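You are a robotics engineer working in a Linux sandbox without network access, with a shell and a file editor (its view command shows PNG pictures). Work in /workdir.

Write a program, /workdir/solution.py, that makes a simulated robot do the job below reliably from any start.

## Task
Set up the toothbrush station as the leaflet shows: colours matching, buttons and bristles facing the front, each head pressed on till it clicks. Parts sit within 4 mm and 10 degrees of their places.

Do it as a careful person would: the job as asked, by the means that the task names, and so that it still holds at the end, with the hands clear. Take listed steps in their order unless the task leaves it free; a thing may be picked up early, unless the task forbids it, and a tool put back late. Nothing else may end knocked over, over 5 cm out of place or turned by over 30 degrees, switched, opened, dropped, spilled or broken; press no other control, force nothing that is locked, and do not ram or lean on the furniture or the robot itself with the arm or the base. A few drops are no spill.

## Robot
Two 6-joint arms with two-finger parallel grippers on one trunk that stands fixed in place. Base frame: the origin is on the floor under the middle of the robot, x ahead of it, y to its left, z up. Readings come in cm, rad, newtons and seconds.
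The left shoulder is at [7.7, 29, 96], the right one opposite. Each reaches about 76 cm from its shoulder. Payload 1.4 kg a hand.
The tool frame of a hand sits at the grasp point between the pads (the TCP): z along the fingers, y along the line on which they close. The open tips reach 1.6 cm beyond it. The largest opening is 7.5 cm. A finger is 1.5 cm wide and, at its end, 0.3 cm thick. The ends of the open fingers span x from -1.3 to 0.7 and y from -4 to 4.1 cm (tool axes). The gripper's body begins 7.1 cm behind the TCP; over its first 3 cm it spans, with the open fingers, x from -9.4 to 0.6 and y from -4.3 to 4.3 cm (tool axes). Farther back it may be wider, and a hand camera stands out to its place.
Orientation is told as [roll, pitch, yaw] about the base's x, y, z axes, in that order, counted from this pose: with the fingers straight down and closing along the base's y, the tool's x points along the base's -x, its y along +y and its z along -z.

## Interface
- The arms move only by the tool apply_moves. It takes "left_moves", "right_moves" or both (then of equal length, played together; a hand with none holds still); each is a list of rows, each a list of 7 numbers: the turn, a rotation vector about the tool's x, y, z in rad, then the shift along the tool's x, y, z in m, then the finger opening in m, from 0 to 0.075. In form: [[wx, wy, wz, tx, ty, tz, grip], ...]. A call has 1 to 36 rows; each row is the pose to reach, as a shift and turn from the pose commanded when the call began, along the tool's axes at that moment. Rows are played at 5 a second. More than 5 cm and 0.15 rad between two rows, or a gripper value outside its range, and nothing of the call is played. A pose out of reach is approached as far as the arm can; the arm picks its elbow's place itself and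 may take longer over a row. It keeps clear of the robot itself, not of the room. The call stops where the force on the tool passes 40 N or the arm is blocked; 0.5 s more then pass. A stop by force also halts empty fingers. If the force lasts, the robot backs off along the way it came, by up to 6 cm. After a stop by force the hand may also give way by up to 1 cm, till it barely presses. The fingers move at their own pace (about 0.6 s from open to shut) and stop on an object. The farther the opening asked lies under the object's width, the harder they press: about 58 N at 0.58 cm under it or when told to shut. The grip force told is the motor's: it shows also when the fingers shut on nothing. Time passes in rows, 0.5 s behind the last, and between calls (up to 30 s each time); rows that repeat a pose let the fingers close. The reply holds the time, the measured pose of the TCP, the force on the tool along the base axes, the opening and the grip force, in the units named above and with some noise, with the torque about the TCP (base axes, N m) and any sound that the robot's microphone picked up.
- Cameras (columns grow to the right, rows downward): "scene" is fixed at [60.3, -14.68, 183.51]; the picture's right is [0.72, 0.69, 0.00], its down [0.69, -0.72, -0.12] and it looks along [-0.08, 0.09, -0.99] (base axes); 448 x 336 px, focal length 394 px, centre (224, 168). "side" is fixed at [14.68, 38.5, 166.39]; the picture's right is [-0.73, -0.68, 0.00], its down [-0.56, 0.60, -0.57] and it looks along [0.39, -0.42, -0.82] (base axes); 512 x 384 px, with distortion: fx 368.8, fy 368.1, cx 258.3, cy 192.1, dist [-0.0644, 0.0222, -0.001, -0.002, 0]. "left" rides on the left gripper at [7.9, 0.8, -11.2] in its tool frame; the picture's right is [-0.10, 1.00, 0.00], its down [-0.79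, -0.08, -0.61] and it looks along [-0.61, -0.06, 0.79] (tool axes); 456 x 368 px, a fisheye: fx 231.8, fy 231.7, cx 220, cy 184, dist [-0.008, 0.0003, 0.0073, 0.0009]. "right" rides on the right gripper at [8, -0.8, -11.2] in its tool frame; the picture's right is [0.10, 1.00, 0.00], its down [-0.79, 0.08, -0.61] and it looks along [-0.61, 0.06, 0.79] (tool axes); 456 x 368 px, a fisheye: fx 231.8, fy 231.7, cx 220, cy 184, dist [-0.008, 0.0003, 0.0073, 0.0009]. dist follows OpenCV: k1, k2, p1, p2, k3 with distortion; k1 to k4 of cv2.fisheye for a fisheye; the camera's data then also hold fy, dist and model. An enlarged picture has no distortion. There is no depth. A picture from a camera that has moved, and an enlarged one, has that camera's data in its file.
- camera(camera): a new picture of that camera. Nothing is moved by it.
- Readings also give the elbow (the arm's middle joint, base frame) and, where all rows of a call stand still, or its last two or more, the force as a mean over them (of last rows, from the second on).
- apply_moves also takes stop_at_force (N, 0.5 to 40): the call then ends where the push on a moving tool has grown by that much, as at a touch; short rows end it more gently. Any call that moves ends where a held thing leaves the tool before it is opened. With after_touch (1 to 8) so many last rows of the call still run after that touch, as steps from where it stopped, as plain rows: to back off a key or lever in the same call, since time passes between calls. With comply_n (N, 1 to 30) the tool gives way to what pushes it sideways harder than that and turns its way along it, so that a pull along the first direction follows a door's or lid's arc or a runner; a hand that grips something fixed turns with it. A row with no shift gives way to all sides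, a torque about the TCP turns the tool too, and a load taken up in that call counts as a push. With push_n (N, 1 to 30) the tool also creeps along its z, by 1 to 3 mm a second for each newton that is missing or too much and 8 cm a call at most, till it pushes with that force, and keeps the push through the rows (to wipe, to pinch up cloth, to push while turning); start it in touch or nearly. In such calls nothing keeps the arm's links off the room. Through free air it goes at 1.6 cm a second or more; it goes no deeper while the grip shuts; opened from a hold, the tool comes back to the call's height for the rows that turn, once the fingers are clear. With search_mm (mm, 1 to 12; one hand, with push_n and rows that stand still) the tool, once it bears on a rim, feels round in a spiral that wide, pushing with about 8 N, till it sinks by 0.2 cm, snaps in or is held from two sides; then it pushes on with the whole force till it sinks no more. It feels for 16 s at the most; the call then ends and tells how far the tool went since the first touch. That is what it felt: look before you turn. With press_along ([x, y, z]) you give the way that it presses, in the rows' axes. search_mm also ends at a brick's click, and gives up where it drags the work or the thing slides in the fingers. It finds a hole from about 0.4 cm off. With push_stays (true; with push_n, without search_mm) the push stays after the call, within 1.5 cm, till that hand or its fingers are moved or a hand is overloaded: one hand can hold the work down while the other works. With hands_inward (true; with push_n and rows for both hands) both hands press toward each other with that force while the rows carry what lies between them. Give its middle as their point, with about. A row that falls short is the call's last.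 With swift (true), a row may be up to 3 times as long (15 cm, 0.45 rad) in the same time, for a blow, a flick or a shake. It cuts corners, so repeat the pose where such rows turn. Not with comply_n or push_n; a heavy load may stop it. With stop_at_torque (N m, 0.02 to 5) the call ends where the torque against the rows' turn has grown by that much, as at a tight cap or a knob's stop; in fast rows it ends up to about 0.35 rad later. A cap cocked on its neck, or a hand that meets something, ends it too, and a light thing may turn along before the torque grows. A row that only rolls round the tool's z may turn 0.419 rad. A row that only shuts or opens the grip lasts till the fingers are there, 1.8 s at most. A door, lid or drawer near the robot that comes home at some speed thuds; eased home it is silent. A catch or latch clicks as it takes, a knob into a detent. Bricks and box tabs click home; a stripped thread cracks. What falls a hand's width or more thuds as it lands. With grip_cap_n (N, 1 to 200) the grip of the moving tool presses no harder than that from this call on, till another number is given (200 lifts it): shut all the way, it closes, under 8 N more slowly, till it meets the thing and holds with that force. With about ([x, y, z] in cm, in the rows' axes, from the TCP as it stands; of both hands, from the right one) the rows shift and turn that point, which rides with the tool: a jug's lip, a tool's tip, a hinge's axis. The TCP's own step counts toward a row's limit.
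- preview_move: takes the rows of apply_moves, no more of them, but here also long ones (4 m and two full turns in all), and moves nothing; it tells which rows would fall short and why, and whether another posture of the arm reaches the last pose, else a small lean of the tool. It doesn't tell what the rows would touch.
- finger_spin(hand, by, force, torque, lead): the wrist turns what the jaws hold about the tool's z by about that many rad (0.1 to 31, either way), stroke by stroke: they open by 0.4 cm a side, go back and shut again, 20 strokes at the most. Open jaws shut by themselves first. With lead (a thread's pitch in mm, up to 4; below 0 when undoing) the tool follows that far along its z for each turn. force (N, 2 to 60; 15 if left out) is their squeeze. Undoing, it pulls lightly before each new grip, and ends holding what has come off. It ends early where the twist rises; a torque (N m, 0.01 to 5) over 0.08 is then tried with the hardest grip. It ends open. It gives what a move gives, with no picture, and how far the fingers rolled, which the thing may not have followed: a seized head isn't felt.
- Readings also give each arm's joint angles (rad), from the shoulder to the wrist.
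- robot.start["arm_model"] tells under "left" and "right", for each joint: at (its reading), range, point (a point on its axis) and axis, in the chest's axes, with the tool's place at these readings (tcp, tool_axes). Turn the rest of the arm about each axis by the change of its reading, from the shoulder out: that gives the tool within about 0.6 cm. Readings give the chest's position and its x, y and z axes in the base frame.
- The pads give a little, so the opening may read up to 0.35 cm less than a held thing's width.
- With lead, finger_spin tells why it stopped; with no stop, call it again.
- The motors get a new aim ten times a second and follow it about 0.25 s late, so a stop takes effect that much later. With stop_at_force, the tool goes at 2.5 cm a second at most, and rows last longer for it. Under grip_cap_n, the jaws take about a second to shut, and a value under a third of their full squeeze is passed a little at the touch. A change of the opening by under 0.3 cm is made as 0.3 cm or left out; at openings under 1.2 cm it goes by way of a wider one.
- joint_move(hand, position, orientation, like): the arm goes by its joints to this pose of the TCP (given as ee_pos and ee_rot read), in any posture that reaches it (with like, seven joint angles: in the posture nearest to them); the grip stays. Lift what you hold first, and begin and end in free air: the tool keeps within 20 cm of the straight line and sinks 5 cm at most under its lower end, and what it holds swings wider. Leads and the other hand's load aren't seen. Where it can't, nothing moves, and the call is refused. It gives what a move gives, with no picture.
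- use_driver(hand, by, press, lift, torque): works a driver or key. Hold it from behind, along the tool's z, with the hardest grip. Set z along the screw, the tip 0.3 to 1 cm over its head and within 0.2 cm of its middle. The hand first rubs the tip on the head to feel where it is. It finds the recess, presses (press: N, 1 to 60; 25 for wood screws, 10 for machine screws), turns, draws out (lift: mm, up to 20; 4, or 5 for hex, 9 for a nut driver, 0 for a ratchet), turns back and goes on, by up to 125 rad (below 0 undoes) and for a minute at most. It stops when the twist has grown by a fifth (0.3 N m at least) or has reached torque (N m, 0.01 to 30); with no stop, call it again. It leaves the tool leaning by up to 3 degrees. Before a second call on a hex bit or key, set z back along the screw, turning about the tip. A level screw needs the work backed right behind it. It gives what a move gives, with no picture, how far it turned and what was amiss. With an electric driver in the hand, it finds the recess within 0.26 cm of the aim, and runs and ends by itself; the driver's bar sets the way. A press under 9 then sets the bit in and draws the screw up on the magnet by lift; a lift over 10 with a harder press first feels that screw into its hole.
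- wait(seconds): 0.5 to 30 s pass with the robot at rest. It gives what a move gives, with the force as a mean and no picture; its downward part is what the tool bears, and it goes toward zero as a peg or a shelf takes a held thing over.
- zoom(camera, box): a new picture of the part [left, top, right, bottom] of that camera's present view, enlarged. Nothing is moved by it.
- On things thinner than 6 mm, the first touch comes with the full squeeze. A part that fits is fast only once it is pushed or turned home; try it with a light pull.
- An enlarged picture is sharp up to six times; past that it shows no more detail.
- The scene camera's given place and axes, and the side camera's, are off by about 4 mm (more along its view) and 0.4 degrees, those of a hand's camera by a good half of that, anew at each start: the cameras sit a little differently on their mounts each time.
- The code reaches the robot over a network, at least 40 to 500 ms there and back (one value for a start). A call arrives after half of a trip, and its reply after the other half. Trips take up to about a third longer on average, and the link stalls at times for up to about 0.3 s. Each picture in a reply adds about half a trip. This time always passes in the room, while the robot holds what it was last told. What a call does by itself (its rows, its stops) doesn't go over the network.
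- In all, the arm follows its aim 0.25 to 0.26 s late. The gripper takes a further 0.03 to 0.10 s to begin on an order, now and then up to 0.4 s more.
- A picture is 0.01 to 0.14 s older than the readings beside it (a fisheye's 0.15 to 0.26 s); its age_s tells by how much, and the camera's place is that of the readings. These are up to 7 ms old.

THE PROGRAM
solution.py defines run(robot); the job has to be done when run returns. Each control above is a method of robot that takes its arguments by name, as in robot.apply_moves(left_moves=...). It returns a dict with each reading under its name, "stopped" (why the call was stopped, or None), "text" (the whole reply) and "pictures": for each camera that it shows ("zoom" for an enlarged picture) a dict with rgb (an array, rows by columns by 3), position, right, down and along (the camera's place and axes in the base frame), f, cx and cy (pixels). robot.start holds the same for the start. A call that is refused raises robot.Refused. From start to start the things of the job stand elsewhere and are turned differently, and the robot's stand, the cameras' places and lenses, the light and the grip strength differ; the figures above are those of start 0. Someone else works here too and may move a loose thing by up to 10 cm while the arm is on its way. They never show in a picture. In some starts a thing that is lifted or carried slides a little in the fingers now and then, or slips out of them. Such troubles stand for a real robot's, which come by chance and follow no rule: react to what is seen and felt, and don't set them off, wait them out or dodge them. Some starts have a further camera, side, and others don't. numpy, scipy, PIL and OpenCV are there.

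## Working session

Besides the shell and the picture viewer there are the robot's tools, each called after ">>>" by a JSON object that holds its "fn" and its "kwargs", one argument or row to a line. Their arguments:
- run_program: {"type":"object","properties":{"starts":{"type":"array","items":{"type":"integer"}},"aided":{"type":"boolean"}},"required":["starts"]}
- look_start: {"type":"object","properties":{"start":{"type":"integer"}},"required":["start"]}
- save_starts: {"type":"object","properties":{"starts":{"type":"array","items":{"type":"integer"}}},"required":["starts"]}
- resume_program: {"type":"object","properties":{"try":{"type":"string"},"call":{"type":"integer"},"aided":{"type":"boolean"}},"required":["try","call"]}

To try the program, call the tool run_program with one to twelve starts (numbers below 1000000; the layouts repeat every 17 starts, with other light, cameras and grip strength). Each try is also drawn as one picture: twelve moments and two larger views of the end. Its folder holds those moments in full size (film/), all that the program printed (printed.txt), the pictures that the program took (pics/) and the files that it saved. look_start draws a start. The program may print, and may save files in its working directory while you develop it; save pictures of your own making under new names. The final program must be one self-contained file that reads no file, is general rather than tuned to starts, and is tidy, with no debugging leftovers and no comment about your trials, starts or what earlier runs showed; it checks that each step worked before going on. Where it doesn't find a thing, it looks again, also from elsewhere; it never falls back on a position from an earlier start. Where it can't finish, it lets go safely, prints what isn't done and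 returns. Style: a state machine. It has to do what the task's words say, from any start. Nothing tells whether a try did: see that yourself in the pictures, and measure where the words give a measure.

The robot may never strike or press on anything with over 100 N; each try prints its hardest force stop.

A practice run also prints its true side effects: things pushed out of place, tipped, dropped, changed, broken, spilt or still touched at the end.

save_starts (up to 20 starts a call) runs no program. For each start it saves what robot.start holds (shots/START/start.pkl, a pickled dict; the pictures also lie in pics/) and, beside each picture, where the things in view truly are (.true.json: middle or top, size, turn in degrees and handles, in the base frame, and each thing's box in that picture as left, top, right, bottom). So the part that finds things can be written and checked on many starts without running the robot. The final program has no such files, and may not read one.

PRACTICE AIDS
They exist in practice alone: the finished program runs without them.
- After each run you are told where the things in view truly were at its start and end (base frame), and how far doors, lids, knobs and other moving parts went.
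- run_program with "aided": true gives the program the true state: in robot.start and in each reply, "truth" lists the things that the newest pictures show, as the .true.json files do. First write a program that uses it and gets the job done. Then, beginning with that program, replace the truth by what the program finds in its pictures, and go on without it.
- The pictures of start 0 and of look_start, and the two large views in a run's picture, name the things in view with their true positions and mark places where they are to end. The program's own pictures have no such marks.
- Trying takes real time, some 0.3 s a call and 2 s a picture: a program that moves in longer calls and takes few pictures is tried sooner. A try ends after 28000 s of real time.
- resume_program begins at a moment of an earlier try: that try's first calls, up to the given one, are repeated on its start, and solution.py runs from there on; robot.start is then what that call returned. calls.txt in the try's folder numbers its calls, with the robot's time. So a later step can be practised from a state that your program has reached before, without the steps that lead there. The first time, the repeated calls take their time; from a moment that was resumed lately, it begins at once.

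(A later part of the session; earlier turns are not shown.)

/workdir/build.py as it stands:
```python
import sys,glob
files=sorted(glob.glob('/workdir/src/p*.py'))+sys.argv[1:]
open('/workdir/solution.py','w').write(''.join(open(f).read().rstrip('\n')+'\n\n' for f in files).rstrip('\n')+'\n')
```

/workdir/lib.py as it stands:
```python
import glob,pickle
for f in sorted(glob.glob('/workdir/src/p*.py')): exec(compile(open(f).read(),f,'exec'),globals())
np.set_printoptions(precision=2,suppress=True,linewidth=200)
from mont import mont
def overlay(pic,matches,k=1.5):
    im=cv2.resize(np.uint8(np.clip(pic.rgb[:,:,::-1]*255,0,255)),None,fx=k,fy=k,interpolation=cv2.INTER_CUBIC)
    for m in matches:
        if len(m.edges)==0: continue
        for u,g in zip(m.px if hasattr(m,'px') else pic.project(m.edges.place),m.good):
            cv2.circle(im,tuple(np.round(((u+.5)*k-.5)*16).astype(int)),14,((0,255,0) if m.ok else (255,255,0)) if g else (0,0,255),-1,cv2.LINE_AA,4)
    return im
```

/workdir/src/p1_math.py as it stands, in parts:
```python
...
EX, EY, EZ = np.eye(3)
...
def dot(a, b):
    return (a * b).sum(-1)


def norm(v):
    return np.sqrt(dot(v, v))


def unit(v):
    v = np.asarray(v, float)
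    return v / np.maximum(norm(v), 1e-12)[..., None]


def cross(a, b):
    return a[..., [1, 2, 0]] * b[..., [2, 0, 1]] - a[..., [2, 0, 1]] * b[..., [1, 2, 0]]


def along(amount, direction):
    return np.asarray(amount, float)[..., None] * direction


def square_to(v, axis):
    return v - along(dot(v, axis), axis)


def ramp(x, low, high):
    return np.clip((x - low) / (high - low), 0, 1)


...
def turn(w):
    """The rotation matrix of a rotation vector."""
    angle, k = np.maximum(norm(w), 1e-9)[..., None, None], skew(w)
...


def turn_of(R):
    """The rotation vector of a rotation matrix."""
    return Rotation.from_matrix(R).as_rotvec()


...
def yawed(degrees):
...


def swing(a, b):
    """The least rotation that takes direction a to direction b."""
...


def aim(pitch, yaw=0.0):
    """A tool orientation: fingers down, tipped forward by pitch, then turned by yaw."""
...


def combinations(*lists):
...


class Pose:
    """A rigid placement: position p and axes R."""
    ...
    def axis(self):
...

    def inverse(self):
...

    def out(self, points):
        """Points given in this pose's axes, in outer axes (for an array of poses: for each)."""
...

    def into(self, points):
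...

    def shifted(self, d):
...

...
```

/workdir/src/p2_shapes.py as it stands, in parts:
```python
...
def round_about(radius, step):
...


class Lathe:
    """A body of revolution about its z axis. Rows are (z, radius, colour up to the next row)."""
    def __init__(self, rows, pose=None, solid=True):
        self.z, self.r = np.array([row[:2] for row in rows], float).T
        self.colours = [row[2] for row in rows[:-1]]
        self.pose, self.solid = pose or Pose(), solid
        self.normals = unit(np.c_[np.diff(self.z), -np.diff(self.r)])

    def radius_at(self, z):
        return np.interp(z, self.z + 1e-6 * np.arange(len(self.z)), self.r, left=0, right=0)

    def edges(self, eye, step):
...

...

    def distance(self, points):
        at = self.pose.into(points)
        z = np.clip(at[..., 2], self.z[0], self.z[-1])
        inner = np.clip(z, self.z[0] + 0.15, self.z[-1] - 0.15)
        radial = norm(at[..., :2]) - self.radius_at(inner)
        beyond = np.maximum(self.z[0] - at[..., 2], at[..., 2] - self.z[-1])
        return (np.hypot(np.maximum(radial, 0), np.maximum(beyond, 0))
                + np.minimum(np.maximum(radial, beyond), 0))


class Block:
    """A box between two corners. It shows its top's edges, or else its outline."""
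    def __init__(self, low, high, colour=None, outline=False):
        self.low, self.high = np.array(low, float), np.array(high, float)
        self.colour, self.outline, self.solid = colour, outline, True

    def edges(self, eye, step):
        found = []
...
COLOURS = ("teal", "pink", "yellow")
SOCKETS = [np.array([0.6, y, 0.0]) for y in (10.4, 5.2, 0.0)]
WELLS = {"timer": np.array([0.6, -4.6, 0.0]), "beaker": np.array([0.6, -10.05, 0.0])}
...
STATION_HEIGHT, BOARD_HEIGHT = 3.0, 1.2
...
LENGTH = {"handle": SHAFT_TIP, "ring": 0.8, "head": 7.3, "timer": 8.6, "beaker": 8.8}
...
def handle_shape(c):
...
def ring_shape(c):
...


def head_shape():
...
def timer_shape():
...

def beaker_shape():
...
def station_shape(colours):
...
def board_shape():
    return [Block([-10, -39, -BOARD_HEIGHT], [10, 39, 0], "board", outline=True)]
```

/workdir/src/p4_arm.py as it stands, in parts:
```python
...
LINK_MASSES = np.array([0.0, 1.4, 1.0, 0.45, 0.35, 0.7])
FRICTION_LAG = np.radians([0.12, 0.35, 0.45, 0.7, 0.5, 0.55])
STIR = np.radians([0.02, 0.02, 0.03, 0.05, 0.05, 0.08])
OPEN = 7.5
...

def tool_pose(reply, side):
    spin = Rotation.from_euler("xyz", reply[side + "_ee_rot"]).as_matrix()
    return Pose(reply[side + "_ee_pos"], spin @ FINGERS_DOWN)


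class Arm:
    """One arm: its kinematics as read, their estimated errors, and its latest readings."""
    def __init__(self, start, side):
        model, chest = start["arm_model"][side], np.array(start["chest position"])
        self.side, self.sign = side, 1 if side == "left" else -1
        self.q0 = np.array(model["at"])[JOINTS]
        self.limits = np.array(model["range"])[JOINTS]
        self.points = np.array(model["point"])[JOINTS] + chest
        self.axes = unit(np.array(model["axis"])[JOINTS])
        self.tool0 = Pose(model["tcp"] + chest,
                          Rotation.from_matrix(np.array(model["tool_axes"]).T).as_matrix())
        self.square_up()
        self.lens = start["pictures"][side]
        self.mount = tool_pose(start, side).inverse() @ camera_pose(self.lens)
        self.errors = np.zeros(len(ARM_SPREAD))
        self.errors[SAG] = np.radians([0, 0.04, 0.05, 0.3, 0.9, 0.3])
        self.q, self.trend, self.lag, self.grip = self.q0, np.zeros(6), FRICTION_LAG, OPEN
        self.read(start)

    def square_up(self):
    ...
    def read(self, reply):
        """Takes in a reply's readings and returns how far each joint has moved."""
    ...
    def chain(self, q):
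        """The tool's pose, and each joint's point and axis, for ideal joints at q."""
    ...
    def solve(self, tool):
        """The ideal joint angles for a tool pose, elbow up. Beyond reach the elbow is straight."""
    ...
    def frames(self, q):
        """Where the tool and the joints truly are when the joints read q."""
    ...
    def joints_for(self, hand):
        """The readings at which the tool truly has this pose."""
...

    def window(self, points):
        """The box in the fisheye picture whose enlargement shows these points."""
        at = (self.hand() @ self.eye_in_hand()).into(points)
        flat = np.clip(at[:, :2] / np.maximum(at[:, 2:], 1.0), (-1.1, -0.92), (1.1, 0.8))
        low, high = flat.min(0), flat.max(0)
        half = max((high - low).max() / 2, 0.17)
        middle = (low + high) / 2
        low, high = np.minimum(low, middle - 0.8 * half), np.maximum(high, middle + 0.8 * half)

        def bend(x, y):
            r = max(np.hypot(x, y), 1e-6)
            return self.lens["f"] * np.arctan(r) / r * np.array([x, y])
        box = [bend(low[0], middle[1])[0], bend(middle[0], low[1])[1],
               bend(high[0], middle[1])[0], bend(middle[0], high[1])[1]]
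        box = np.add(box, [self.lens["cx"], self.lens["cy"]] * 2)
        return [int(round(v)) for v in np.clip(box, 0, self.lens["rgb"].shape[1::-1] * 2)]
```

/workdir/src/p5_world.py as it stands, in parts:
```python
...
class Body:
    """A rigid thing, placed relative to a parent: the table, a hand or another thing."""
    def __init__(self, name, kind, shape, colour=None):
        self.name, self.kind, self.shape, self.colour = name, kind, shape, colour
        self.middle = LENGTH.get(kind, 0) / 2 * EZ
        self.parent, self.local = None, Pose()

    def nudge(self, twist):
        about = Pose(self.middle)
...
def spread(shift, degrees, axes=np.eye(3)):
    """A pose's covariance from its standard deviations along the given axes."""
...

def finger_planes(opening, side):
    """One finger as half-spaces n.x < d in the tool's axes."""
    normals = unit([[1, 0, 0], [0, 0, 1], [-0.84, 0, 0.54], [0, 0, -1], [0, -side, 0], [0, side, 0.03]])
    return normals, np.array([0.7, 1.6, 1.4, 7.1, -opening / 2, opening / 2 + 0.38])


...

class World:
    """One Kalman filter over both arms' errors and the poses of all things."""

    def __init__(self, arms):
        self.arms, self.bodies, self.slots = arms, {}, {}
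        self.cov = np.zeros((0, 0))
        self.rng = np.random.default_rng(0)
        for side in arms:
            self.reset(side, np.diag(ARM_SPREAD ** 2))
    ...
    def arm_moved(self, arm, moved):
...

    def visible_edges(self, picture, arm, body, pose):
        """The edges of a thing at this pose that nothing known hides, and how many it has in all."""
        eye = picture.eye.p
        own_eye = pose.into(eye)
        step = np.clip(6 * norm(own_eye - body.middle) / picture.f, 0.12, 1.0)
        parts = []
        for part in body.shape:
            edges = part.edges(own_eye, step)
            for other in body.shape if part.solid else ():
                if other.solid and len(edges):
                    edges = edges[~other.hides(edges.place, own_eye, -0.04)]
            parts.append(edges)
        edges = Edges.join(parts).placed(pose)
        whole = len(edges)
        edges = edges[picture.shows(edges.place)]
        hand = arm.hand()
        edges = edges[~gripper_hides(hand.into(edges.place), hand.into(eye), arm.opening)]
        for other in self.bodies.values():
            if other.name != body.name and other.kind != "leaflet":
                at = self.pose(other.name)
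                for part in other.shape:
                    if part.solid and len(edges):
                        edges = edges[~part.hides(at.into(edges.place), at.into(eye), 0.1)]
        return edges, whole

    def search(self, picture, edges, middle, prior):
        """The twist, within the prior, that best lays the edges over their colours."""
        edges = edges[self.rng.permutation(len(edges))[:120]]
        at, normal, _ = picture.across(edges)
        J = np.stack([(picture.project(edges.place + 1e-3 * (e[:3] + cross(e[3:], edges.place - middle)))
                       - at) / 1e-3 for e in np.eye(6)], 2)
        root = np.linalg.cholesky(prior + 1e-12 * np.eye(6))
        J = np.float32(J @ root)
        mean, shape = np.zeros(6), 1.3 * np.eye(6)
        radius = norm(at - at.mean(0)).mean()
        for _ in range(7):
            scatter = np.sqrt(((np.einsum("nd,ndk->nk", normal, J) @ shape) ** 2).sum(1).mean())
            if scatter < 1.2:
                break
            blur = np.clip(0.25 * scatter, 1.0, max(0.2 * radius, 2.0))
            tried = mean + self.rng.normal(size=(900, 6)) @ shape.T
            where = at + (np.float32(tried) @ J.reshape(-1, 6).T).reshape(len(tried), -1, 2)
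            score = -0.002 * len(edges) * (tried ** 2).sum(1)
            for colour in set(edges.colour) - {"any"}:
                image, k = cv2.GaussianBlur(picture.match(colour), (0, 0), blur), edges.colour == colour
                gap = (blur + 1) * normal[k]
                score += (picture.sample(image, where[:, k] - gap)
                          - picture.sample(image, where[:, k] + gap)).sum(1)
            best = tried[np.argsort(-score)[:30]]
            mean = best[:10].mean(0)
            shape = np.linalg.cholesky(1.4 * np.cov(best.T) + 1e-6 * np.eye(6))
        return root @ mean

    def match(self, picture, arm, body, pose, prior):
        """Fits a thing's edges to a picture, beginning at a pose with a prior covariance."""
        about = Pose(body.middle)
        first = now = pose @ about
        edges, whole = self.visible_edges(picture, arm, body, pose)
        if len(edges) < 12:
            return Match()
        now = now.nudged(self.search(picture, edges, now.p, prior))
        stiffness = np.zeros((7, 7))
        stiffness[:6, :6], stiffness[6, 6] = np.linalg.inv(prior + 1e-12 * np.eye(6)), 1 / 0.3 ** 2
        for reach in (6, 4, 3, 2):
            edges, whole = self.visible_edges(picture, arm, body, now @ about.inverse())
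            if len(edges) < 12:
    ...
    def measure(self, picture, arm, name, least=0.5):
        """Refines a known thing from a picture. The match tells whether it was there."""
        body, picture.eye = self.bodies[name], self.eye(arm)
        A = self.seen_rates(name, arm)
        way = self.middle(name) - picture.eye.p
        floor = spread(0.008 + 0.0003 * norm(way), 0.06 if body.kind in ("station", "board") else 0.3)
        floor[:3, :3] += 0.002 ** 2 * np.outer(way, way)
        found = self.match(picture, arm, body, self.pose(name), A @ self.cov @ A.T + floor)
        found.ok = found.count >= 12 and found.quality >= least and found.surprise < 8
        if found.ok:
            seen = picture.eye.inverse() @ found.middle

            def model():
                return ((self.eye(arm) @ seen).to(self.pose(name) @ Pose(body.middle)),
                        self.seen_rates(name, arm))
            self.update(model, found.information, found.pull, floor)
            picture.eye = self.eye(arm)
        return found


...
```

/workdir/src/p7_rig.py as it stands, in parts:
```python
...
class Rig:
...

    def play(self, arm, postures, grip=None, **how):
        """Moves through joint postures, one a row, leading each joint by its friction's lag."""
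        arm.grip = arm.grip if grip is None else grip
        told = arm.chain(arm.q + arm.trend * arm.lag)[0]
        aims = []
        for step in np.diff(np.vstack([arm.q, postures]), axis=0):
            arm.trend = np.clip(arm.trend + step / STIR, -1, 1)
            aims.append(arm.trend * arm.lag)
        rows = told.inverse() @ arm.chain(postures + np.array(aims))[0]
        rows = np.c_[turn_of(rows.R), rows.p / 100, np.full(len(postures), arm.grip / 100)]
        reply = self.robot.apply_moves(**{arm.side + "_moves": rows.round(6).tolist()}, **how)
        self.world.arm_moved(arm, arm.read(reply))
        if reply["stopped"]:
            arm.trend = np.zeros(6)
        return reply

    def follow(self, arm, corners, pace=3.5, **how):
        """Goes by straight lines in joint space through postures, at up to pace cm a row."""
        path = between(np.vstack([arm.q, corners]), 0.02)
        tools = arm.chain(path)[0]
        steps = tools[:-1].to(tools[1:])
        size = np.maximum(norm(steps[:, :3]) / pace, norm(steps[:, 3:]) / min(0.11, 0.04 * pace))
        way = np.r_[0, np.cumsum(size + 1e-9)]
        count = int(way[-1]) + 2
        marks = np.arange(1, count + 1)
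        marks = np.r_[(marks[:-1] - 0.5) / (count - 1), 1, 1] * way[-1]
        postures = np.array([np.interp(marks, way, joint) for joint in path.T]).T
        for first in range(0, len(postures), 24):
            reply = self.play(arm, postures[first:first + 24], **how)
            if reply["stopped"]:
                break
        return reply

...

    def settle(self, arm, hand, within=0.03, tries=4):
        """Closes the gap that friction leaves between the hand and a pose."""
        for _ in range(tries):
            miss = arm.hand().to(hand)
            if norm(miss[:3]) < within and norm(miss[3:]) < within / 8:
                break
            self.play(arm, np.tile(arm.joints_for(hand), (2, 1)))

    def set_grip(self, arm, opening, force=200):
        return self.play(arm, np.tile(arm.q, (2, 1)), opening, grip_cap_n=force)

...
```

```bash
cd /workdir
python3 - <<'E'
s=open('/workdir/src/p4_arm.py').read()
s=s.replace("np.radians([0.12, 0.35, 0.45, 0.7, 0.5, 0.55])","np.radians([0.04, 0.22, 0.02, 0.66, 0.38, 0.38])")
s=s.replace("""        self.q, self.trend, self.lag, self.grip = self.q0, np.zeros(6), FRICTION_LAG, OPEN
        self.read(start)
""","""        self.q, self.trend, self.bias, self.grip = self.q0, np.zeros(6), np.zeros(6), OPEN
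        self.read(start)
        self.told = self.q
""")
open('/workdir/src/p4_arm.py','w').write(s)
s=open('/workdir/src/p7_rig.py').read()
a=s.index("    def play("); b=s.index("    def follow(")
s=s[:a]+'''    def play(self, arm, postures, grip=None, free=True, **how):
        """Moves through joint postures, one a row, leading each joint by its friction's lag.
        What a free move falls short by is made up for in the next ones."""
        arm.grip = arm.grip if grip is None else grip
        aims, before = [], arm.q
        for step in np.diff(np.vstack([arm.q, postures]), axis=0):
            arm.trend = np.clip(arm.trend + step / STIR, -1, 1)
            aims.append(arm.trend * FRICTION_LAG + arm.bias)
        aims = postures + np.array(aims)
        reply = self.send(arm, arm.chain(arm.told)[0].inverse() @ arm.chain(aims)[0], **how)
        arm.told, short = aims[-1], postures[-1] - arm.q
        if reply["stopped"] or abs(short).max() > 0.06:
            self.anchor(arm)
        elif free:
            arm.bias += short * (0.4 + 0.5 * ramp(norm(arm.q - before), 0.05, 0.5))
        return reply

    def send(self, arm, rows, **how):
        rows = np.c_[turn_of(rows.R), rows.p / 100, np.full(len(rows.p), arm.grip / 100)]
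        reply = self.robot.apply_moves(**{arm.side + "_moves": rows.round(6).tolist()}, **how)
        self.world.arm_moved(arm, arm.read(reply))
        return reply

    def anchor(self, arm):
        """After a stop the command lies where the arm is."""
        arm.told, arm.trend, arm.bias = arm.q, np.zeros(6), np.zeros(6)

    def stay(self, arm, rows=2, **how):
        return self.send(arm, Pose(np.zeros((rows, 3))), **how)

'''+s[b:]
s=s.replace('''        return self.play(arm, np.tile(arm.q, (2, 1)), opening, grip_cap_n=force)''','''        arm.grip = opening
        return self.stay(arm, grip_cap_n=force)''')
s=s.replace("within=0.03","within=0.05")
open('/workdir/src/p7_rig.py','w').write(s)

s=open('/workdir/src/p2_shapes.py').read()
s=s.replace('''        self.normals = unit(np.c_[np.diff(self.z), -np.diff(self.r)])
''','''        self.normals = unit(np.c_[np.diff(self.z), -np.diff(self.r)])
        self.centre = self.pose.out((self.z[0] + self.z[-1]) / 2 * EZ)
        self.size = np.hypot(np.ptp(self.z) / 2, self.r.max())
''')
s=s.replace('''        self.colour, self.outline, self.solid = colour, outline, True
''','''        self.colour, self.outline, self.solid = colour, outline, True
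        self.centre, self.size = (self.low + self.high) / 2, norm(self.high - self.low) / 2
''')
s=s.replace('''    def distance(self, points):
        at = self.pose.into(points)''','''    def skin(self):
        z = np.linspace(self.z[0] + 0.01, self.z[-1] - 0.01, int(np.ptp(self.z) / 1.5) + 2)
        around = round_about(0, 1)[0]
        return self.pose.out(along(self.radius_at(z)[:, None], around) + along(z[:, None], EZ))

    def distance(self, points):
        at = self.pose.into(points)''')
s=s.replace('''    return [Block([-10, -39, -BOARD_HEIGHT], [10, 39, 0], "board", outline=True)]''','''    cradles = [Block([x - 0.45, y - 2.2, 0], [x + 0.45, y + 2.2, 2.0])
               for x in (-6.05, 0.3) for y in (21.2, 27.4, 33.6)]
    pegs = [Lathe([(0, 0, None), (0, r, None), (height, r, None), (height, 0, None)], Pose([x, y, 0]))
            for x in (-6, 0, 6) for y, r, height in ((-18.5, 0.8, 0.9), (-25, 0.16, 1.8))]
    return [Block([-10, -39, -BOARD_HEIGHT], [10, 39, 0], "board", outline=True)] + cradles + pegs


def leaflet_shape():
    """Its origin is the middle of its lower edge, and it faces its z."""
    return [Block([0, -21, -0.3], [29.7, 21, 0], "white")]''')
open('/workdir/src/p2_shapes.py','w').write(s)

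s=open('/workdir/src/p5_world.py').read()
s=s.replace('''        self.parent, self.local = None, Pose()
''','''        self.parent, self.local = None, Pose()
        self.solids = [part for part in shape if part.solid]
''')
a=s.index("def finger_planes"); b=s.index("class World")
s=s[:a]+s[b:]
a=s.index("        hand = arm.hand()\n        edges = edges[~gripper"); b=s.index("    def search(")
s=s[:a]+'''        return edges[~self.hidden(edges.place, eye, body.name)], whole

    def hidden(self, points, eye, but, arms=None):
        """Which points lie behind an arm or a known thing, as the eye sees them."""
        hidden = np.zeros(len(points), bool)
        if not len(points):
            return hidden
        for arm in self.arms.values() if arms is None else arms:
            hidden |= arm.hides(points, eye)
        way = unit(points - eye)
        for other in self.bodies.values():
            if other.name != but and other.kind != "leaflet":
                pose = self.pose(other.name)
                for part in other.solids:
                    if norm(square_to(pose.out(part.centre) - eye, way)).min() < part.size + 0.1:
                        hidden |= part.hides(pose.into(points), pose.into(eye), 0.1)
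        return hidden

'''+s[b:]
s=s.replace("def visible_edges(self, picture, arm, body, pose)","def visible_edges(self, picture, body, pose)").replace("self.visible_edges(picture, arm, body","self.visible_edges(picture, body").replace("def match(self, picture, arm, body, pose, prior)","def match(self, picture, body, pose, prior)").replace("self.match(picture, arm, body","self.match(picture, body")
open('/workdir/src/p5_world.py','w').write(s)

s=open('/workdir/src/p4_arm.py').read()
s=s.replace('''def tool_pose(reply''','''# A finger in the tool's axes: at each z, the x of its slanted edge and its thickness.
FINGER = np.array([(1.45, -0.9, 0.3), (0.8, -1.4, 0.5), (0, -2.0, 0.7), (-1, -2.75, 0.95),
                   (-2, -3.5, 1.2), (-3.2, -4.9, 1.5), (-4.6, -6.7, 1.8), (-6.1, -9.4, 2.1)])
FINGER_BALLS = np.array([(x, thick / 2, z, thick / 2) for z, back, thick in FINGER for x in
                         np.linspace(back + thick / 2, 0.7 - thick / 2, int(3.7 - back / 3))])
PALM_BALLS = np.array([(x, y, -7.7, 1.4) for x in (-8.2, -6.3, -4.4, -2.5, -0.6) for y in (-3, -1, 1, 3)]
                      + [(-4.4, 0, z, 3.2) for z in (-10.5, -13, -15.5, -18)] + [(-8.3, 0, -10.3, 1.9)])
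STALK_BALLS = np.array([(x, 0, -12, 0.7) for x in (-0.5, 1, 2.5, 4, 5.5, 7)] + [(8.5, 0, -12, 1.65)])
FINGERS = slice(0, 2 * len(FINGER_BALLS))


def tool_pose(reply''')
s=s.replace('''    def window(self''','''    def gripper_balls(self, opening):
        """The gripper as balls (x, y, z, radius) in the tool's axes; the last is the camera."""
        finger = FINGER_BALLS + (0, opening / 2, 0, 0)
        return np.vstack([finger, finger * (1, -1, 1, 1), PALM_BALLS,
                          STALK_BALLS + (0, self.mount.p[1], 0, 0)])

    @staticmethod
    def link_balls(joints):
        """The links as balls, from the shoulder to the wrist's motor: centres and radii."""
        foot, shoulder, elbow, wrist, centre, _ = np.moveaxis(joints, -2, 0)
        outward = unit(cross(cross(EZ, centre - foot), wrist - centre))
        centres = ([shoulder + k / 6 * (elbow - shoulder) for k in range(6)]
                   + [elbow + k / 7 * (wrist - elbow) for k in range(8)] + [centre + 6.3 * outward])
        return np.stack(centres, -2), np.r_[[4.2] * 6, 5, 4.2, [3.6] * 5, 4.2, 4.1]

    def balls(self):
        """The whole arm as it stands: centres and radii."""
        (hand, joints), gripper = self.frames(self.q), self.gripper_balls(self.opening)
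        centres, radii = self.link_balls(joints)
        return np.vstack([hand.out(gripper[:, :3]), centres]), np.r_[gripper[:, 3], radii]

    def hides(self, points, eye, margin=0.1):
        """Which points lie behind this arm, as the eye sees them."""
        centres, radii = self.balls()
        bulky = (radii > 0.65) & (norm(centres - eye) > 4)
        centres, way = centres[bulky] - eye, unit(points - eye)
        depth = way @ centres.T
        hidden = ((dot(centres, centres) - depth ** 2 < radii[bulky] ** 2) & (depth > 0)
                  & (depth < norm(points - eye)[:, None])).any(1)
        hand = self.hand()
        way, eye = (points - eye) @ hand.R, hand.into(eye)
        for side in (-1, 1):
            normals = np.array([EX, EZ, [-0.8, 0, 0.6], -EZ, -side * EY, [0, side, 0.24]])
            limits = np.array([0.7, 1.6, 1.6, 7.1, -self.opening / 2, self.opening / 2 + 0.7])
            rate = way @ normals.T
            t = (limits + margin - normals @ eye) / np.where(abs(rate) < 1e-9, 1e-9, rate)
            hidden |= np.where(rate < 0, t, 0).max(1) < np.where(rate >= 0, t, 1.03).min(1)
        return hidden

    def window(self''')
open('/workdir/src/p4_arm.py','w').write(s)
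E
cat > src/p6_plan.py <<'E'

# ------------------------------------------------------------------ planning

ROBOT_BODY = Block([-60, -50, 0], [17, 50, 93])
SIDE_ROOM = 56.0
FAR = 3.0
SIGHT = unit([-0.25, 0, 0.97])

# For each kind of part: the heights on its axis where it may be held, the best of them, how far
# beyond the TCP its axis then lies, its width, and by how much the fingers open to take it.
HOLDS = {"handle": ((4.5, 5.5, 6.5, 7.5, 8.7, 10.0), 7.0, 0.0, 2.6, 2.0),
         "ring": ((0.45,), 0.45, 0.7, 2.1, 2.0),
         "head": ((1.5, 2.0, 2.5), 1.8, 0.6, 1.44, 2.2),
         "timer": ((2.5, 4.3, 6.0, 7.4), 6.5, 0.2, 2.2, 2.0),
         "beaker": ((3.0, 4.4, 5.8, 7.0), 5.8, -0.3, 5.6, 1.9)}
PITCHES = np.arange(-150, 151, 5)
YAWS = np.arange(-180, 180, 10)
BACK_OFF = 4.5
RELEASE = 1.2


def shape_distance(body, points):
    return np.min([part.distance(points) for part in body.solids], 0)


class Grasps:
    """The ways to hold a part: poses of the hand in the part's axes, by hold and by yaw."""

    def __init__(self, body, arm):
        heights, best, depth, self.width, spare = HOLDS[body.kind]
        self.opening = self.width + spare
        height, pitch, yaw = combinations(heights, PITCHES, YAWS)
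        R = aim(pitch, yaw)
        self.hands = Pose(along(height, EZ) - depth * R[..., 2], R)
        self.cost = (0.15 * (height - best)) ** 2 + ramp(abs(pitch), 60, 150) + 0.1 * (pitch < 0)
        shut, wide = arm.gripper_balls(self.width), arm.gripper_balls(self.width + RELEASE)
        shut[FINGERS.stop:, 3] += 0.6
        for balls, back in ((shut, 0), (wide, 1), (wide, 2)):
            points = self.hands.out(balls[:, :3] - back * EZ)
            self.cost[(shape_distance(body, points) - balls[:, 3]).min(1) < -0.03] = np.inf


class Planner:
    """Finds postures and paths that keep the arms clear of everything known."""

    def __init__(self, world):
        self.world, self.grasps = world, {}
        self.rng = np.random.default_rng(0)

    def other(self, arm):
        return self.world.arms["right" if arm.side == "left" else "left"]

    def load(self, arm):
        return next((b for b in self.world.bodies.values() if b.parent == arm.side), None)

    def room_gaps(self, centres, radii, skip=()):
        """For each set of balls: its least distance to the things on the table, up to FAR."""
        world = self.world
        gaps = np.minimum(centres[..., 2] - world.pose("table").p[2], FAR + radii) - radii
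        gaps = np.minimum(gaps, SIDE_ROOM - abs(centres[..., 1]) - radii)
        radii = np.broadcast_to(radii, gaps.shape)
        for body in world.bodies.values():
            if body.name in skip or body.parent in world.arms or not body.solids:
                continue
            pose = world.pose(body.name)
            low = np.nonzero(centres[..., 2] - radii < FAR + max(
                pose.out(part.centre)[2] + min(part.size, 15) for part in body.solids))
            points, sizes, found = pose.into(centres[low]), radii[low], gaps[low]
            for part in body.solids:
                near = np.flatnonzero(norm(points - part.centre) < part.size + sizes + found)
                found[near] = np.minimum(found[near], part.distance(points[near]) - sizes[near])
            gaps[low] = found
        return gaps.min(-1)

    def gaps(self, arm, q, opening, skip=(), loaded=False, mind_other=False):
        """For each posture: how much room the arm has to spare."""
        hands, joints = arm.frames(q)
        balls = arm.gripper_balls(opening)
        balls[FINGERS, 3] += 0.04 * (1.6 - balls[FINGERS, 2])
        balls[FINGERS.stop:, 3] += 0.3
        links, link_radii = arm.link_balls(joints)
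        if loaded and self.load(arm):
            skin = self.load(arm).local.out(self.load(arm).shape[0].skin()).reshape(-1, 3)
            balls = np.vstack([np.c_[skin, np.zeros(len(skin))], balls])
        centres = np.concatenate([links[:, 7:], hands.out(balls[:, :3])], 1)
        radii = np.r_[link_radii[7:] + 0.8, balls[:, 3]]
        gaps = np.minimum(self.room_gaps(centres, radii, skip),
                          (ROBOT_BODY.distance(centres) - radii).min(1))
        ends = np.stack([centres[:, -1], hands.p], 1)
        gaps = np.minimum(gaps, (norm(ends[:, :, None] - links[:, None, :13]) - 7).min((1, 2)))
        if mind_other:
            theirs, their_radii = self.other(arm).balls()
            apart = norm(centres[:, ::-3, None] - theirs[::-3]) - radii[::-3, None] - their_radii[::-3]
            gaps = np.minimum(gaps, apart.min((1, 2)) - 2.5)
        return gaps

    def stance_cost(self, arm, body, hands, lift, opening):
        """What it costs to take or leave a part with the hand at each of these poses: to go
        between there and above it with the part, and between there and behind it without."""
        cost = np.zeros(len(hands.p))
        width = HOLDS[body.kind][3]
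        stations = [(hands, opening), (hands.shifted(lift * EZ), width),
                    (hands.shifted(-BACK_OFF * hands.axis), opening),
                    (hands.shifted(-BACK_OFF / 3 * hands.axis), opening),
                    (hands.shifted(lift / 2 * EZ), width)]
        cost[(hands.axis[:, 2] > 0.2) | (arm.leeway(arm.solve(hands)) < -0.1)] = np.inf
        postures = np.zeros((len(stations), len(cost), 6))
        for k, (poses, _) in enumerate(stations):
            live = np.flatnonzero(np.isfinite(cost))
            postures[k, live] = arm.joints_for(poses[live])
            leeway = arm.leeway(postures[k, live])
            cost[live] += np.where(leeway > 0.04, 0.5 * ramp(leeway, 0.5, 0) ** 2, np.inf)
        for k, (_, spread_to) in enumerate(stations):
            live = np.flatnonzero(np.isfinite(cost))
            gaps = self.gaps(arm, postures[k, live], spread_to, [body.name])
            cost[live] += np.where(gaps > 0.1, 0.7 * ramp(gaps, 1.5, 0) ** 3, np.inf)
        return cost + 3 * hands.R[:, 2, 1] ** 2

    def ways_to_hold(self, body, arm):
        if (body.kind, arm.side) not in self.grasps:
            self.grasps[body.kind, arm.side] = Grasps(body, arm)
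        return self.grasps[body.kind, arm.side]

    def grasp_costs(self, arm, body, pose, lift, wanted=True, spare=None):
        """The cost of each way to hold a part at this pose, by hold and by yaw."""
        grasps = self.ways_to_hold(body, arm)
        cost, hands = grasps.cost.reshape(-1, len(YAWS)) + np.where(wanted, 0, np.inf), pose @ grasps.hands
        live = np.flatnonzero(np.isfinite(cost.ravel()) & (abs(hands.R[:, 2, 1]) < 0.6))
        found = np.full(cost.size, np.inf)
        opening = grasps.opening if spare is None else grasps.width + spare
        found[live] = self.stance_cost(arm, body, hands[live], lift, opening)
        return cost / 2 + found.reshape(cost.shape)
E
cat > offline.py <<'E'
from lib import *
import json,time
LAY={0:(53,-1),4:(53,-1),15:(53,-1),7:(53,-1),1:(48,9),2:(48,9),3:(43,14),5:(43,9),6:(43,9),13:(43,9),8:(58,-1),9:(48,-1),16:(48,-1),10:(48,4),14:(48,4),12:(48,4),11:(53,14)}
def truths(n):
    T={}
    for f in glob.glob(f'shots/{n}/pics/*.true.json'):
        for t in json.load(open(f))['things']:
            if 'centre' in t: T[t['name']+str(t['centre'])]=t
    return list(T.values())
def world_of(n):
    s=pickle.load(open(f'shots/{n}/start.pkl','rb')); arms={h:Arm(s,h) for h in('left','right')}; W=World(arms); xc,yc=LAY[n]
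    W.put(Body('table','table',[]),None,Pose([0,0,74.0]),spread([0,0,0.3],0.03))
    def put(n,k,S,T,c=None): W.put(Body(n,k,S,c),'table',T.shifted([0,0,-74]),spread(.1,.1))
    put('station','station',station_shape(COLOURS),Pose([xc-1,yc,78.2])); put('board','board',board_shape(),Pose([xc,yc,75.2]))
    for c,dy in (('pink',21.2),('teal',27.4),('yellow',33.6)): put(c+' handle','handle',handle_shape(c),Pose([xc-8.15,yc+dy,77.0],swing(EZ,EX)),c)
    for c,dx in (('teal',-6),('yellow',0),('pink',6)): put(c+' ring','ring',ring_shape(c),Pose([xc+dx,yc-18.5,76.1]),c)
    for i,(a,dx) in enumerate(((4,-6),(-8,0),(10,6))): put('head %d'%i,'head',head_shape(),Pose([xc+dx,yc-25,75.2],yawed(a)))
    for t in truths(n):
        for k,S in(('timer',timer_shape()),('beaker',beaker_shape())):
            if k in t['name']:
                sg=1 if t['centre'][0]>xc else -1; R=turn(sg*np.radians(t['tilt'])*EY)
                put(k,k,S,Pose(t['centre']-R[:,2]*LENGTH[k]/2,R))
        if 'leaflet' in t['name']:
            R=yawed(t['yaw']+90)@turn(-np.radians(63)*EY); put('leaflet','leaflet',leaflet_shape(),Pose(np.r_[t['centre'][:2],74]+yawed(t['yaw']+90)@[-9.6,0,0],R))
    return W
E
cat > a7.py <<'E'
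from offline import *
for n in (0,3,5,8,9,11,12,1):
    W=world_of(n); P=Planner(W); St=W.pose('station'); print('layout',n,LAY[n],[b for b in W.bodies if b in('timer','beaker','leaflet')]); t0=time.time()
    steps=[(c+' handle',St@Pose(s-2.5*EZ),3.5) for c,s in zip(COLOURS,SOCKETS)][::-1]+[(c+' ring',St@Pose(s+11*EZ),3.8) for c,s in zip(COLOURS,SOCKETS)]+[('head %d'%i,St@Pose(s+11.8*EZ),3) for i,s in enumerate(SOCKETS)]+[(k,St@Pose(WELLS[k]-2.5*EZ),3.5) for k in('timer','beaker')]
    for name,goal,lift in steps:
        if name not in W.bodies: continue
        b=W.bodies[name]; s='  %-14s'%name
        for a in W.arms.values():
            A=P.grasp_costs(a,b,W.pose(name),2.5); B=P.grasp_costs(a,b,goal,lift,spare=RELEASE)
            C=A+(B if b.kind in('handle','head') else B.min(1,keepdims=True)); i=C.argmin(); h,p,y=[x[i] for x in combinations(HOLDS[b.kind][0],PITCHES,YAWS)]
            s+=' | %s %4d %4d '%(a.side[0],np.isfinite(A).sum(),np.isfinite(B).sum())+('cost %.1f s%.1f p%d y%d'%(C.min(),h,p,y) if np.isfinite(C.min()) else '-').ljust(26)
        print(s); b.local=goal.shifted([0,0,-74])
    print(time.time()-t0)
E
python3 a7.py
```

```text
layout 0 (53, -1) ['timer', 'beaker']
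  yellow handle  | l   29  582 -                          | r    0  679 -                         
  pink handle    | l   29  559 -                          | r    0  241 -                         
  teal handle    | l   29  618 -                          | r    0  169 -                         
  teal ring      | l   25  230 cost 0.7 s0.5 p55 y-20     | r  221   90 cost 0.7 s0.5 p55 y-30    
  pink ring      | l    0  174 -                          | r   81  122 cost 0.7 s0.5 p50 y0      
  yellow ring    | l    1  130 cost 1.9 s0.5 p50 y-30     | r  177  194 cost 0.7 s0.5 p55 y0      
  head 0         | l    0  425 -                          | r  109  245 cost 0.2 s2.5 p55 y0      
  head 1         | l    0  250 -                          | r   45  299 cost 0.7 s2.5 p60 y-10    
  head 2         | l    0  198 -                          | r   63  373 cost 0.3 s2.5 p35 y-10    
  timer          | l    0   66 -                          | r  243  209 cost 0.0 s6.0 p45 y-50    
  beaker         | l    0   14 -                          | r 1309  356 cost 0.0 s5.8 p45 y-70    
11.350872039794922
layout 3 (43, 14) ['timer', 'beaker', 'leaflet']
  yellow handle  | l   31 1139 -                          | r    0  461 -                         
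  pink handle    | l   29  716 -                          | r    0   80 -                         
  teal handle    | l   31  740 -                          | r    0   34 -                         
  teal ring      | l  220  404 cost 0.6 s0.5 p10 y-20     | r  227   40 cost 0.8 s0.5 p55 y-30    
  pink ring      | l   84  343 cost 0.7 s0.5 p50 y0       | r  163   74 cost 0.7 s0.5 p50 y0      
  yellow ring    | l  167  367 cost 0.6 s0.5 p15 y-20     | r  193  147 cost 0.7 s0.5 p55 y0      
  head 0         | l   89  534 cost 0.0 s2.5 p15 y-10     | r  234  158 -                         
  head 1         | l  100  329 cost 0.0 s2.5 p55 y-10     | r  164  202 cost 0.2 s2.5 p60 y10     
  head 2         | l   19  349 cost 0.1 s2.5 p50 y-10     | r  159  302 cost 1.1 s2.5 p55 y-10    
  timer          | l  235  262 cost 0.1 s6.0 p60 y-100    | r 1474  249 cost 0.0 s6.0 p45 y-50    
  beaker         | l  280  363 cost 0.0 s5.8 p30 y-110    | r 1124  400 cost 0.0 s5.8 p40 y90     
17.104684591293335
layout 5 (43, 9) ['timer', 'beaker', 'leaflet']
  yellow handle  | l   31 1043 -                          | r    0  683 -                         
  pink handle    | l   29  709 -                          | r    0  155 -                         
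  teal handle    | l   29  743 -                          | r    0   79 -                         
  teal ring      | l  204  401 cost 0.6 s0.5 p10 y-20     | r  221   68 cost 0.7 s0.5 p55 y-30    
  pink ring      | l   50  344 cost 0.7 s0.5 p50 y0       | r  199  102 cost 0.7 s0.5 p50 y0      
  yellow ring    | l  102  336 cost 0.7 s0.5 p55 y0       | r  196  199 cost 0.7 s0.5 p55 y0      
  head 0         | l   76  552 cost 0.1 s2.5 p35 y-10     | r  199  186 cost 1.6 s2.5 p50 y20     
  head 1         | l   47  335 cost 0.0 s2.5 p55 y-10     | r  209  243 cost 0.0 s2.5 p55 y0      
  head 2         | l    4  313 cost 0.1 s2.5 p55 y-10     | r  275  366 cost 0.0 s2.5 p50 y-10    
  timer          | l  158  254 cost 0.1 s6.0 p60 y-80     | r  806  291 cost 0.1 s6.0 p45 y80     
  beaker         | l  195  303 cost 0.3 s5.8 p45 y-80     | r 1543  429 cost 0.0 s5.8 p45 y-50    
18.094770908355713
layout 8 (58, -1) ['timer', 'beaker']
  yellow handle  | l   23  441 -                          | r    0  472 -                         
  pink handle    | l   22  434 -                          | r    0  176 -                         
  teal handle    | l   23  504 -                          | r    0  122 -                         
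  teal ring      | l    9  181 cost 0.7 s0.5 p55 y-30     | r  213   69 cost 0.7 s0.5 p55 y-30    
  pink ring      | l    0  120 -                          | r   32   93 cost 0.7 s0.5 p50 y0      
  yellow ring    | l    0   95 -                          | r  107  142 cost 0.7 s0.5 p55 y0      
  head 0         | l    0  376 -                          | r  200  230 -                         
  head 1         | l    0  209 -                          | r  143  263 cost 0.0 s2.5 p55 y0      
  head 2         | l    0  177 -                          | r   43  320 cost 0.0 s2.5 p50 y10     
  timer          | l   53   42 cost 0.2 s6.0 p65 y-60     | r 1617  169 cost 0.0 s6.0 p50 y-60    
  beaker         | l    0    7 -                          | r  273  215 cost 0.0 s5.8 p45 y-40    
10.25806736946106
layout 9 (48, -1) ['timer', 'beaker']
  yellow handle  | l   31  803 cost 2.3 s10.0 p85 y0      | r    0  849 -                         
  pink handle    | l   31  674 cost 3.3 s10.0 p85 y0      | r    1  344 -                         
  teal handle    | l   31  703 -                          | r    0  222 -                         
  teal ring      | l   41  309 cost 0.7 s0.5 p55 y-10     | r  225  116 cost 0.7 s0.5 p55 y-30    
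  pink ring      | l    0  229 -                          | r  161  166 cost 0.7 s0.5 p50 y0      
  yellow ring    | l   11  176 cost 0.8 s0.5 p55 y-10     | r  198  244 cost 0.7 s0.5 p55 y0      
  head 0         | l    1  507 cost 1.0 s2.0 p60 y-20     | r  104  273 -                         
  head 1         | l    1  274 cost 1.3 s2.0 p60 y-20     | r  203  336 cost 0.0 s2.5 p55 y-10    
  head 2         | l    0  246 -                          | r  169  418 cost 0.2 s2.5 p50 y-20    
  timer          | l    0  112 -                          | r  540  290 cost 0.0 s6.0 p45 y-50    
  beaker         | l   52   45 cost 0.8 s5.8 p65 y-60     | r 1436  441 cost 0.0 s5.8 p45 y-70    
14.061480522155762
layout 11 (53, 14) ['timer', 'beaker']
  yellow handle  | l   26  908 -                          | r    0  307 -                         
  pink handle    | l   29  631 -                          | r    0   59 -                         
  teal handle    | l   29  611 -                          | r    0   13 -                         
  teal ring      | l  138  270 cost 0.7 s0.5 p55 y10      | r  199   25 -                         
  pink ring      | l   18  216 cost 0.7 s0.5 p50 y0       | r   25   53 -                         
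  yellow ring    | l   50  225 cost 0.7 s0.5 p55 y0       | r   82  108 cost 0.7 s0.5 p55 y0      
  head 0         | l   64  449 cost 0.0 s2.5 p55 y0       | r  129  117 -                         
  head 1         | l    1  276 cost 0.8 s2.0 p60 y-20     | r   37  197 -                         
  head 2         | l    0  301 -                          | r   49  298 -                         
  timer          | l    0  186 -                          | r    0  167 -                         
  beaker         | l  147  148 cost 0.2 s7.0 p50 y-50     | r 1204  192 cost 0.0 s5.8 p45 y-50    
10.251660108566284
layout 12 (48, 4) ['timer', 'beaker']
  yellow handle  | l   31  906 cost 3.2 s10.0 p85 y0      | r    0  720 -                         
  pink handle    | l   31  674 -                          | r    0  219 -                         
  teal handle    | l   31  697 -                          | r    0  126 -                         
  teal ring      | l   73  343 cost 0.7 s0.5 p55 y10      | r  238   85 cost 0.7 s0.5 p55 y-30    
  pink ring      | l    5  260 cost 0.8 s0.5 p50 y-20     | r  169  126 cost 0.7 s0.5 p50 y0      
  yellow ring    | l   28  218 cost 0.7 s0.5 p50 y0       | r  203  217 cost 0.7 s0.5 p55 y0      
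  head 0         | l   10  494 cost 0.0 s2.5 p50 y-20     | r  277  226 cost 0.1 s2.5 p50 y20     
  head 1         | l   12  306 cost 0.1 s2.5 p55 y-10     | r  239  300 cost 0.0 s2.5 p55 y0      
  head 2         | l    0  273 -                          | r  195  386 cost 0.0 s2.5 p50 y0      
  timer          | l    0  164 -                          | r    0  263 -                         
  beaker         | l    0  112 -                          | r   46  414 -                         
11.011046886444092
layout 1 (48, 9) ['timer', 'beaker']
  yellow handle  | l   31  979 -                          | r    0  541 -                         
  pink handle    | l   31  683 -                          | r    0  129 -                         
  teal handle    | l   31  709 -                          | r    0   82 -                         
  teal ring      | l  151  355 cost 0.7 s0.5 p55 y20      | r  242   60 cost 0.7 s0.5 p55 y-30    
  pink ring      | l   20  295 cost 0.7 s0.5 p50 y0       | r  134   93 cost 0.7 s0.5 p50 y0      
  yellow ring    | l   55  265 cost 0.7 s0.5 p55 y0       | r  193  170 cost 0.7 s0.5 p55 y0      
  head 0         | l   45  502 cost 0.0 s2.5 p55 y-10     | r  262  205 -                         
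  head 1         | l   33  302 cost 0.0 s2.5 p55 y-10     | r  242  241 cost 0.0 s2.5 p55 y10     
  head 2         | l    0  305 -                          | r  183  354 cost 0.0 s2.5 p50 y0      
  timer          | l  171  221 cost 0.1 s6.0 p60 y-100    | r 1638  227 cost 0.0 s6.0 p45 y-50    
  beaker         | l    0  185 -                          | r   56  367 -                         
13.576160192489624
```

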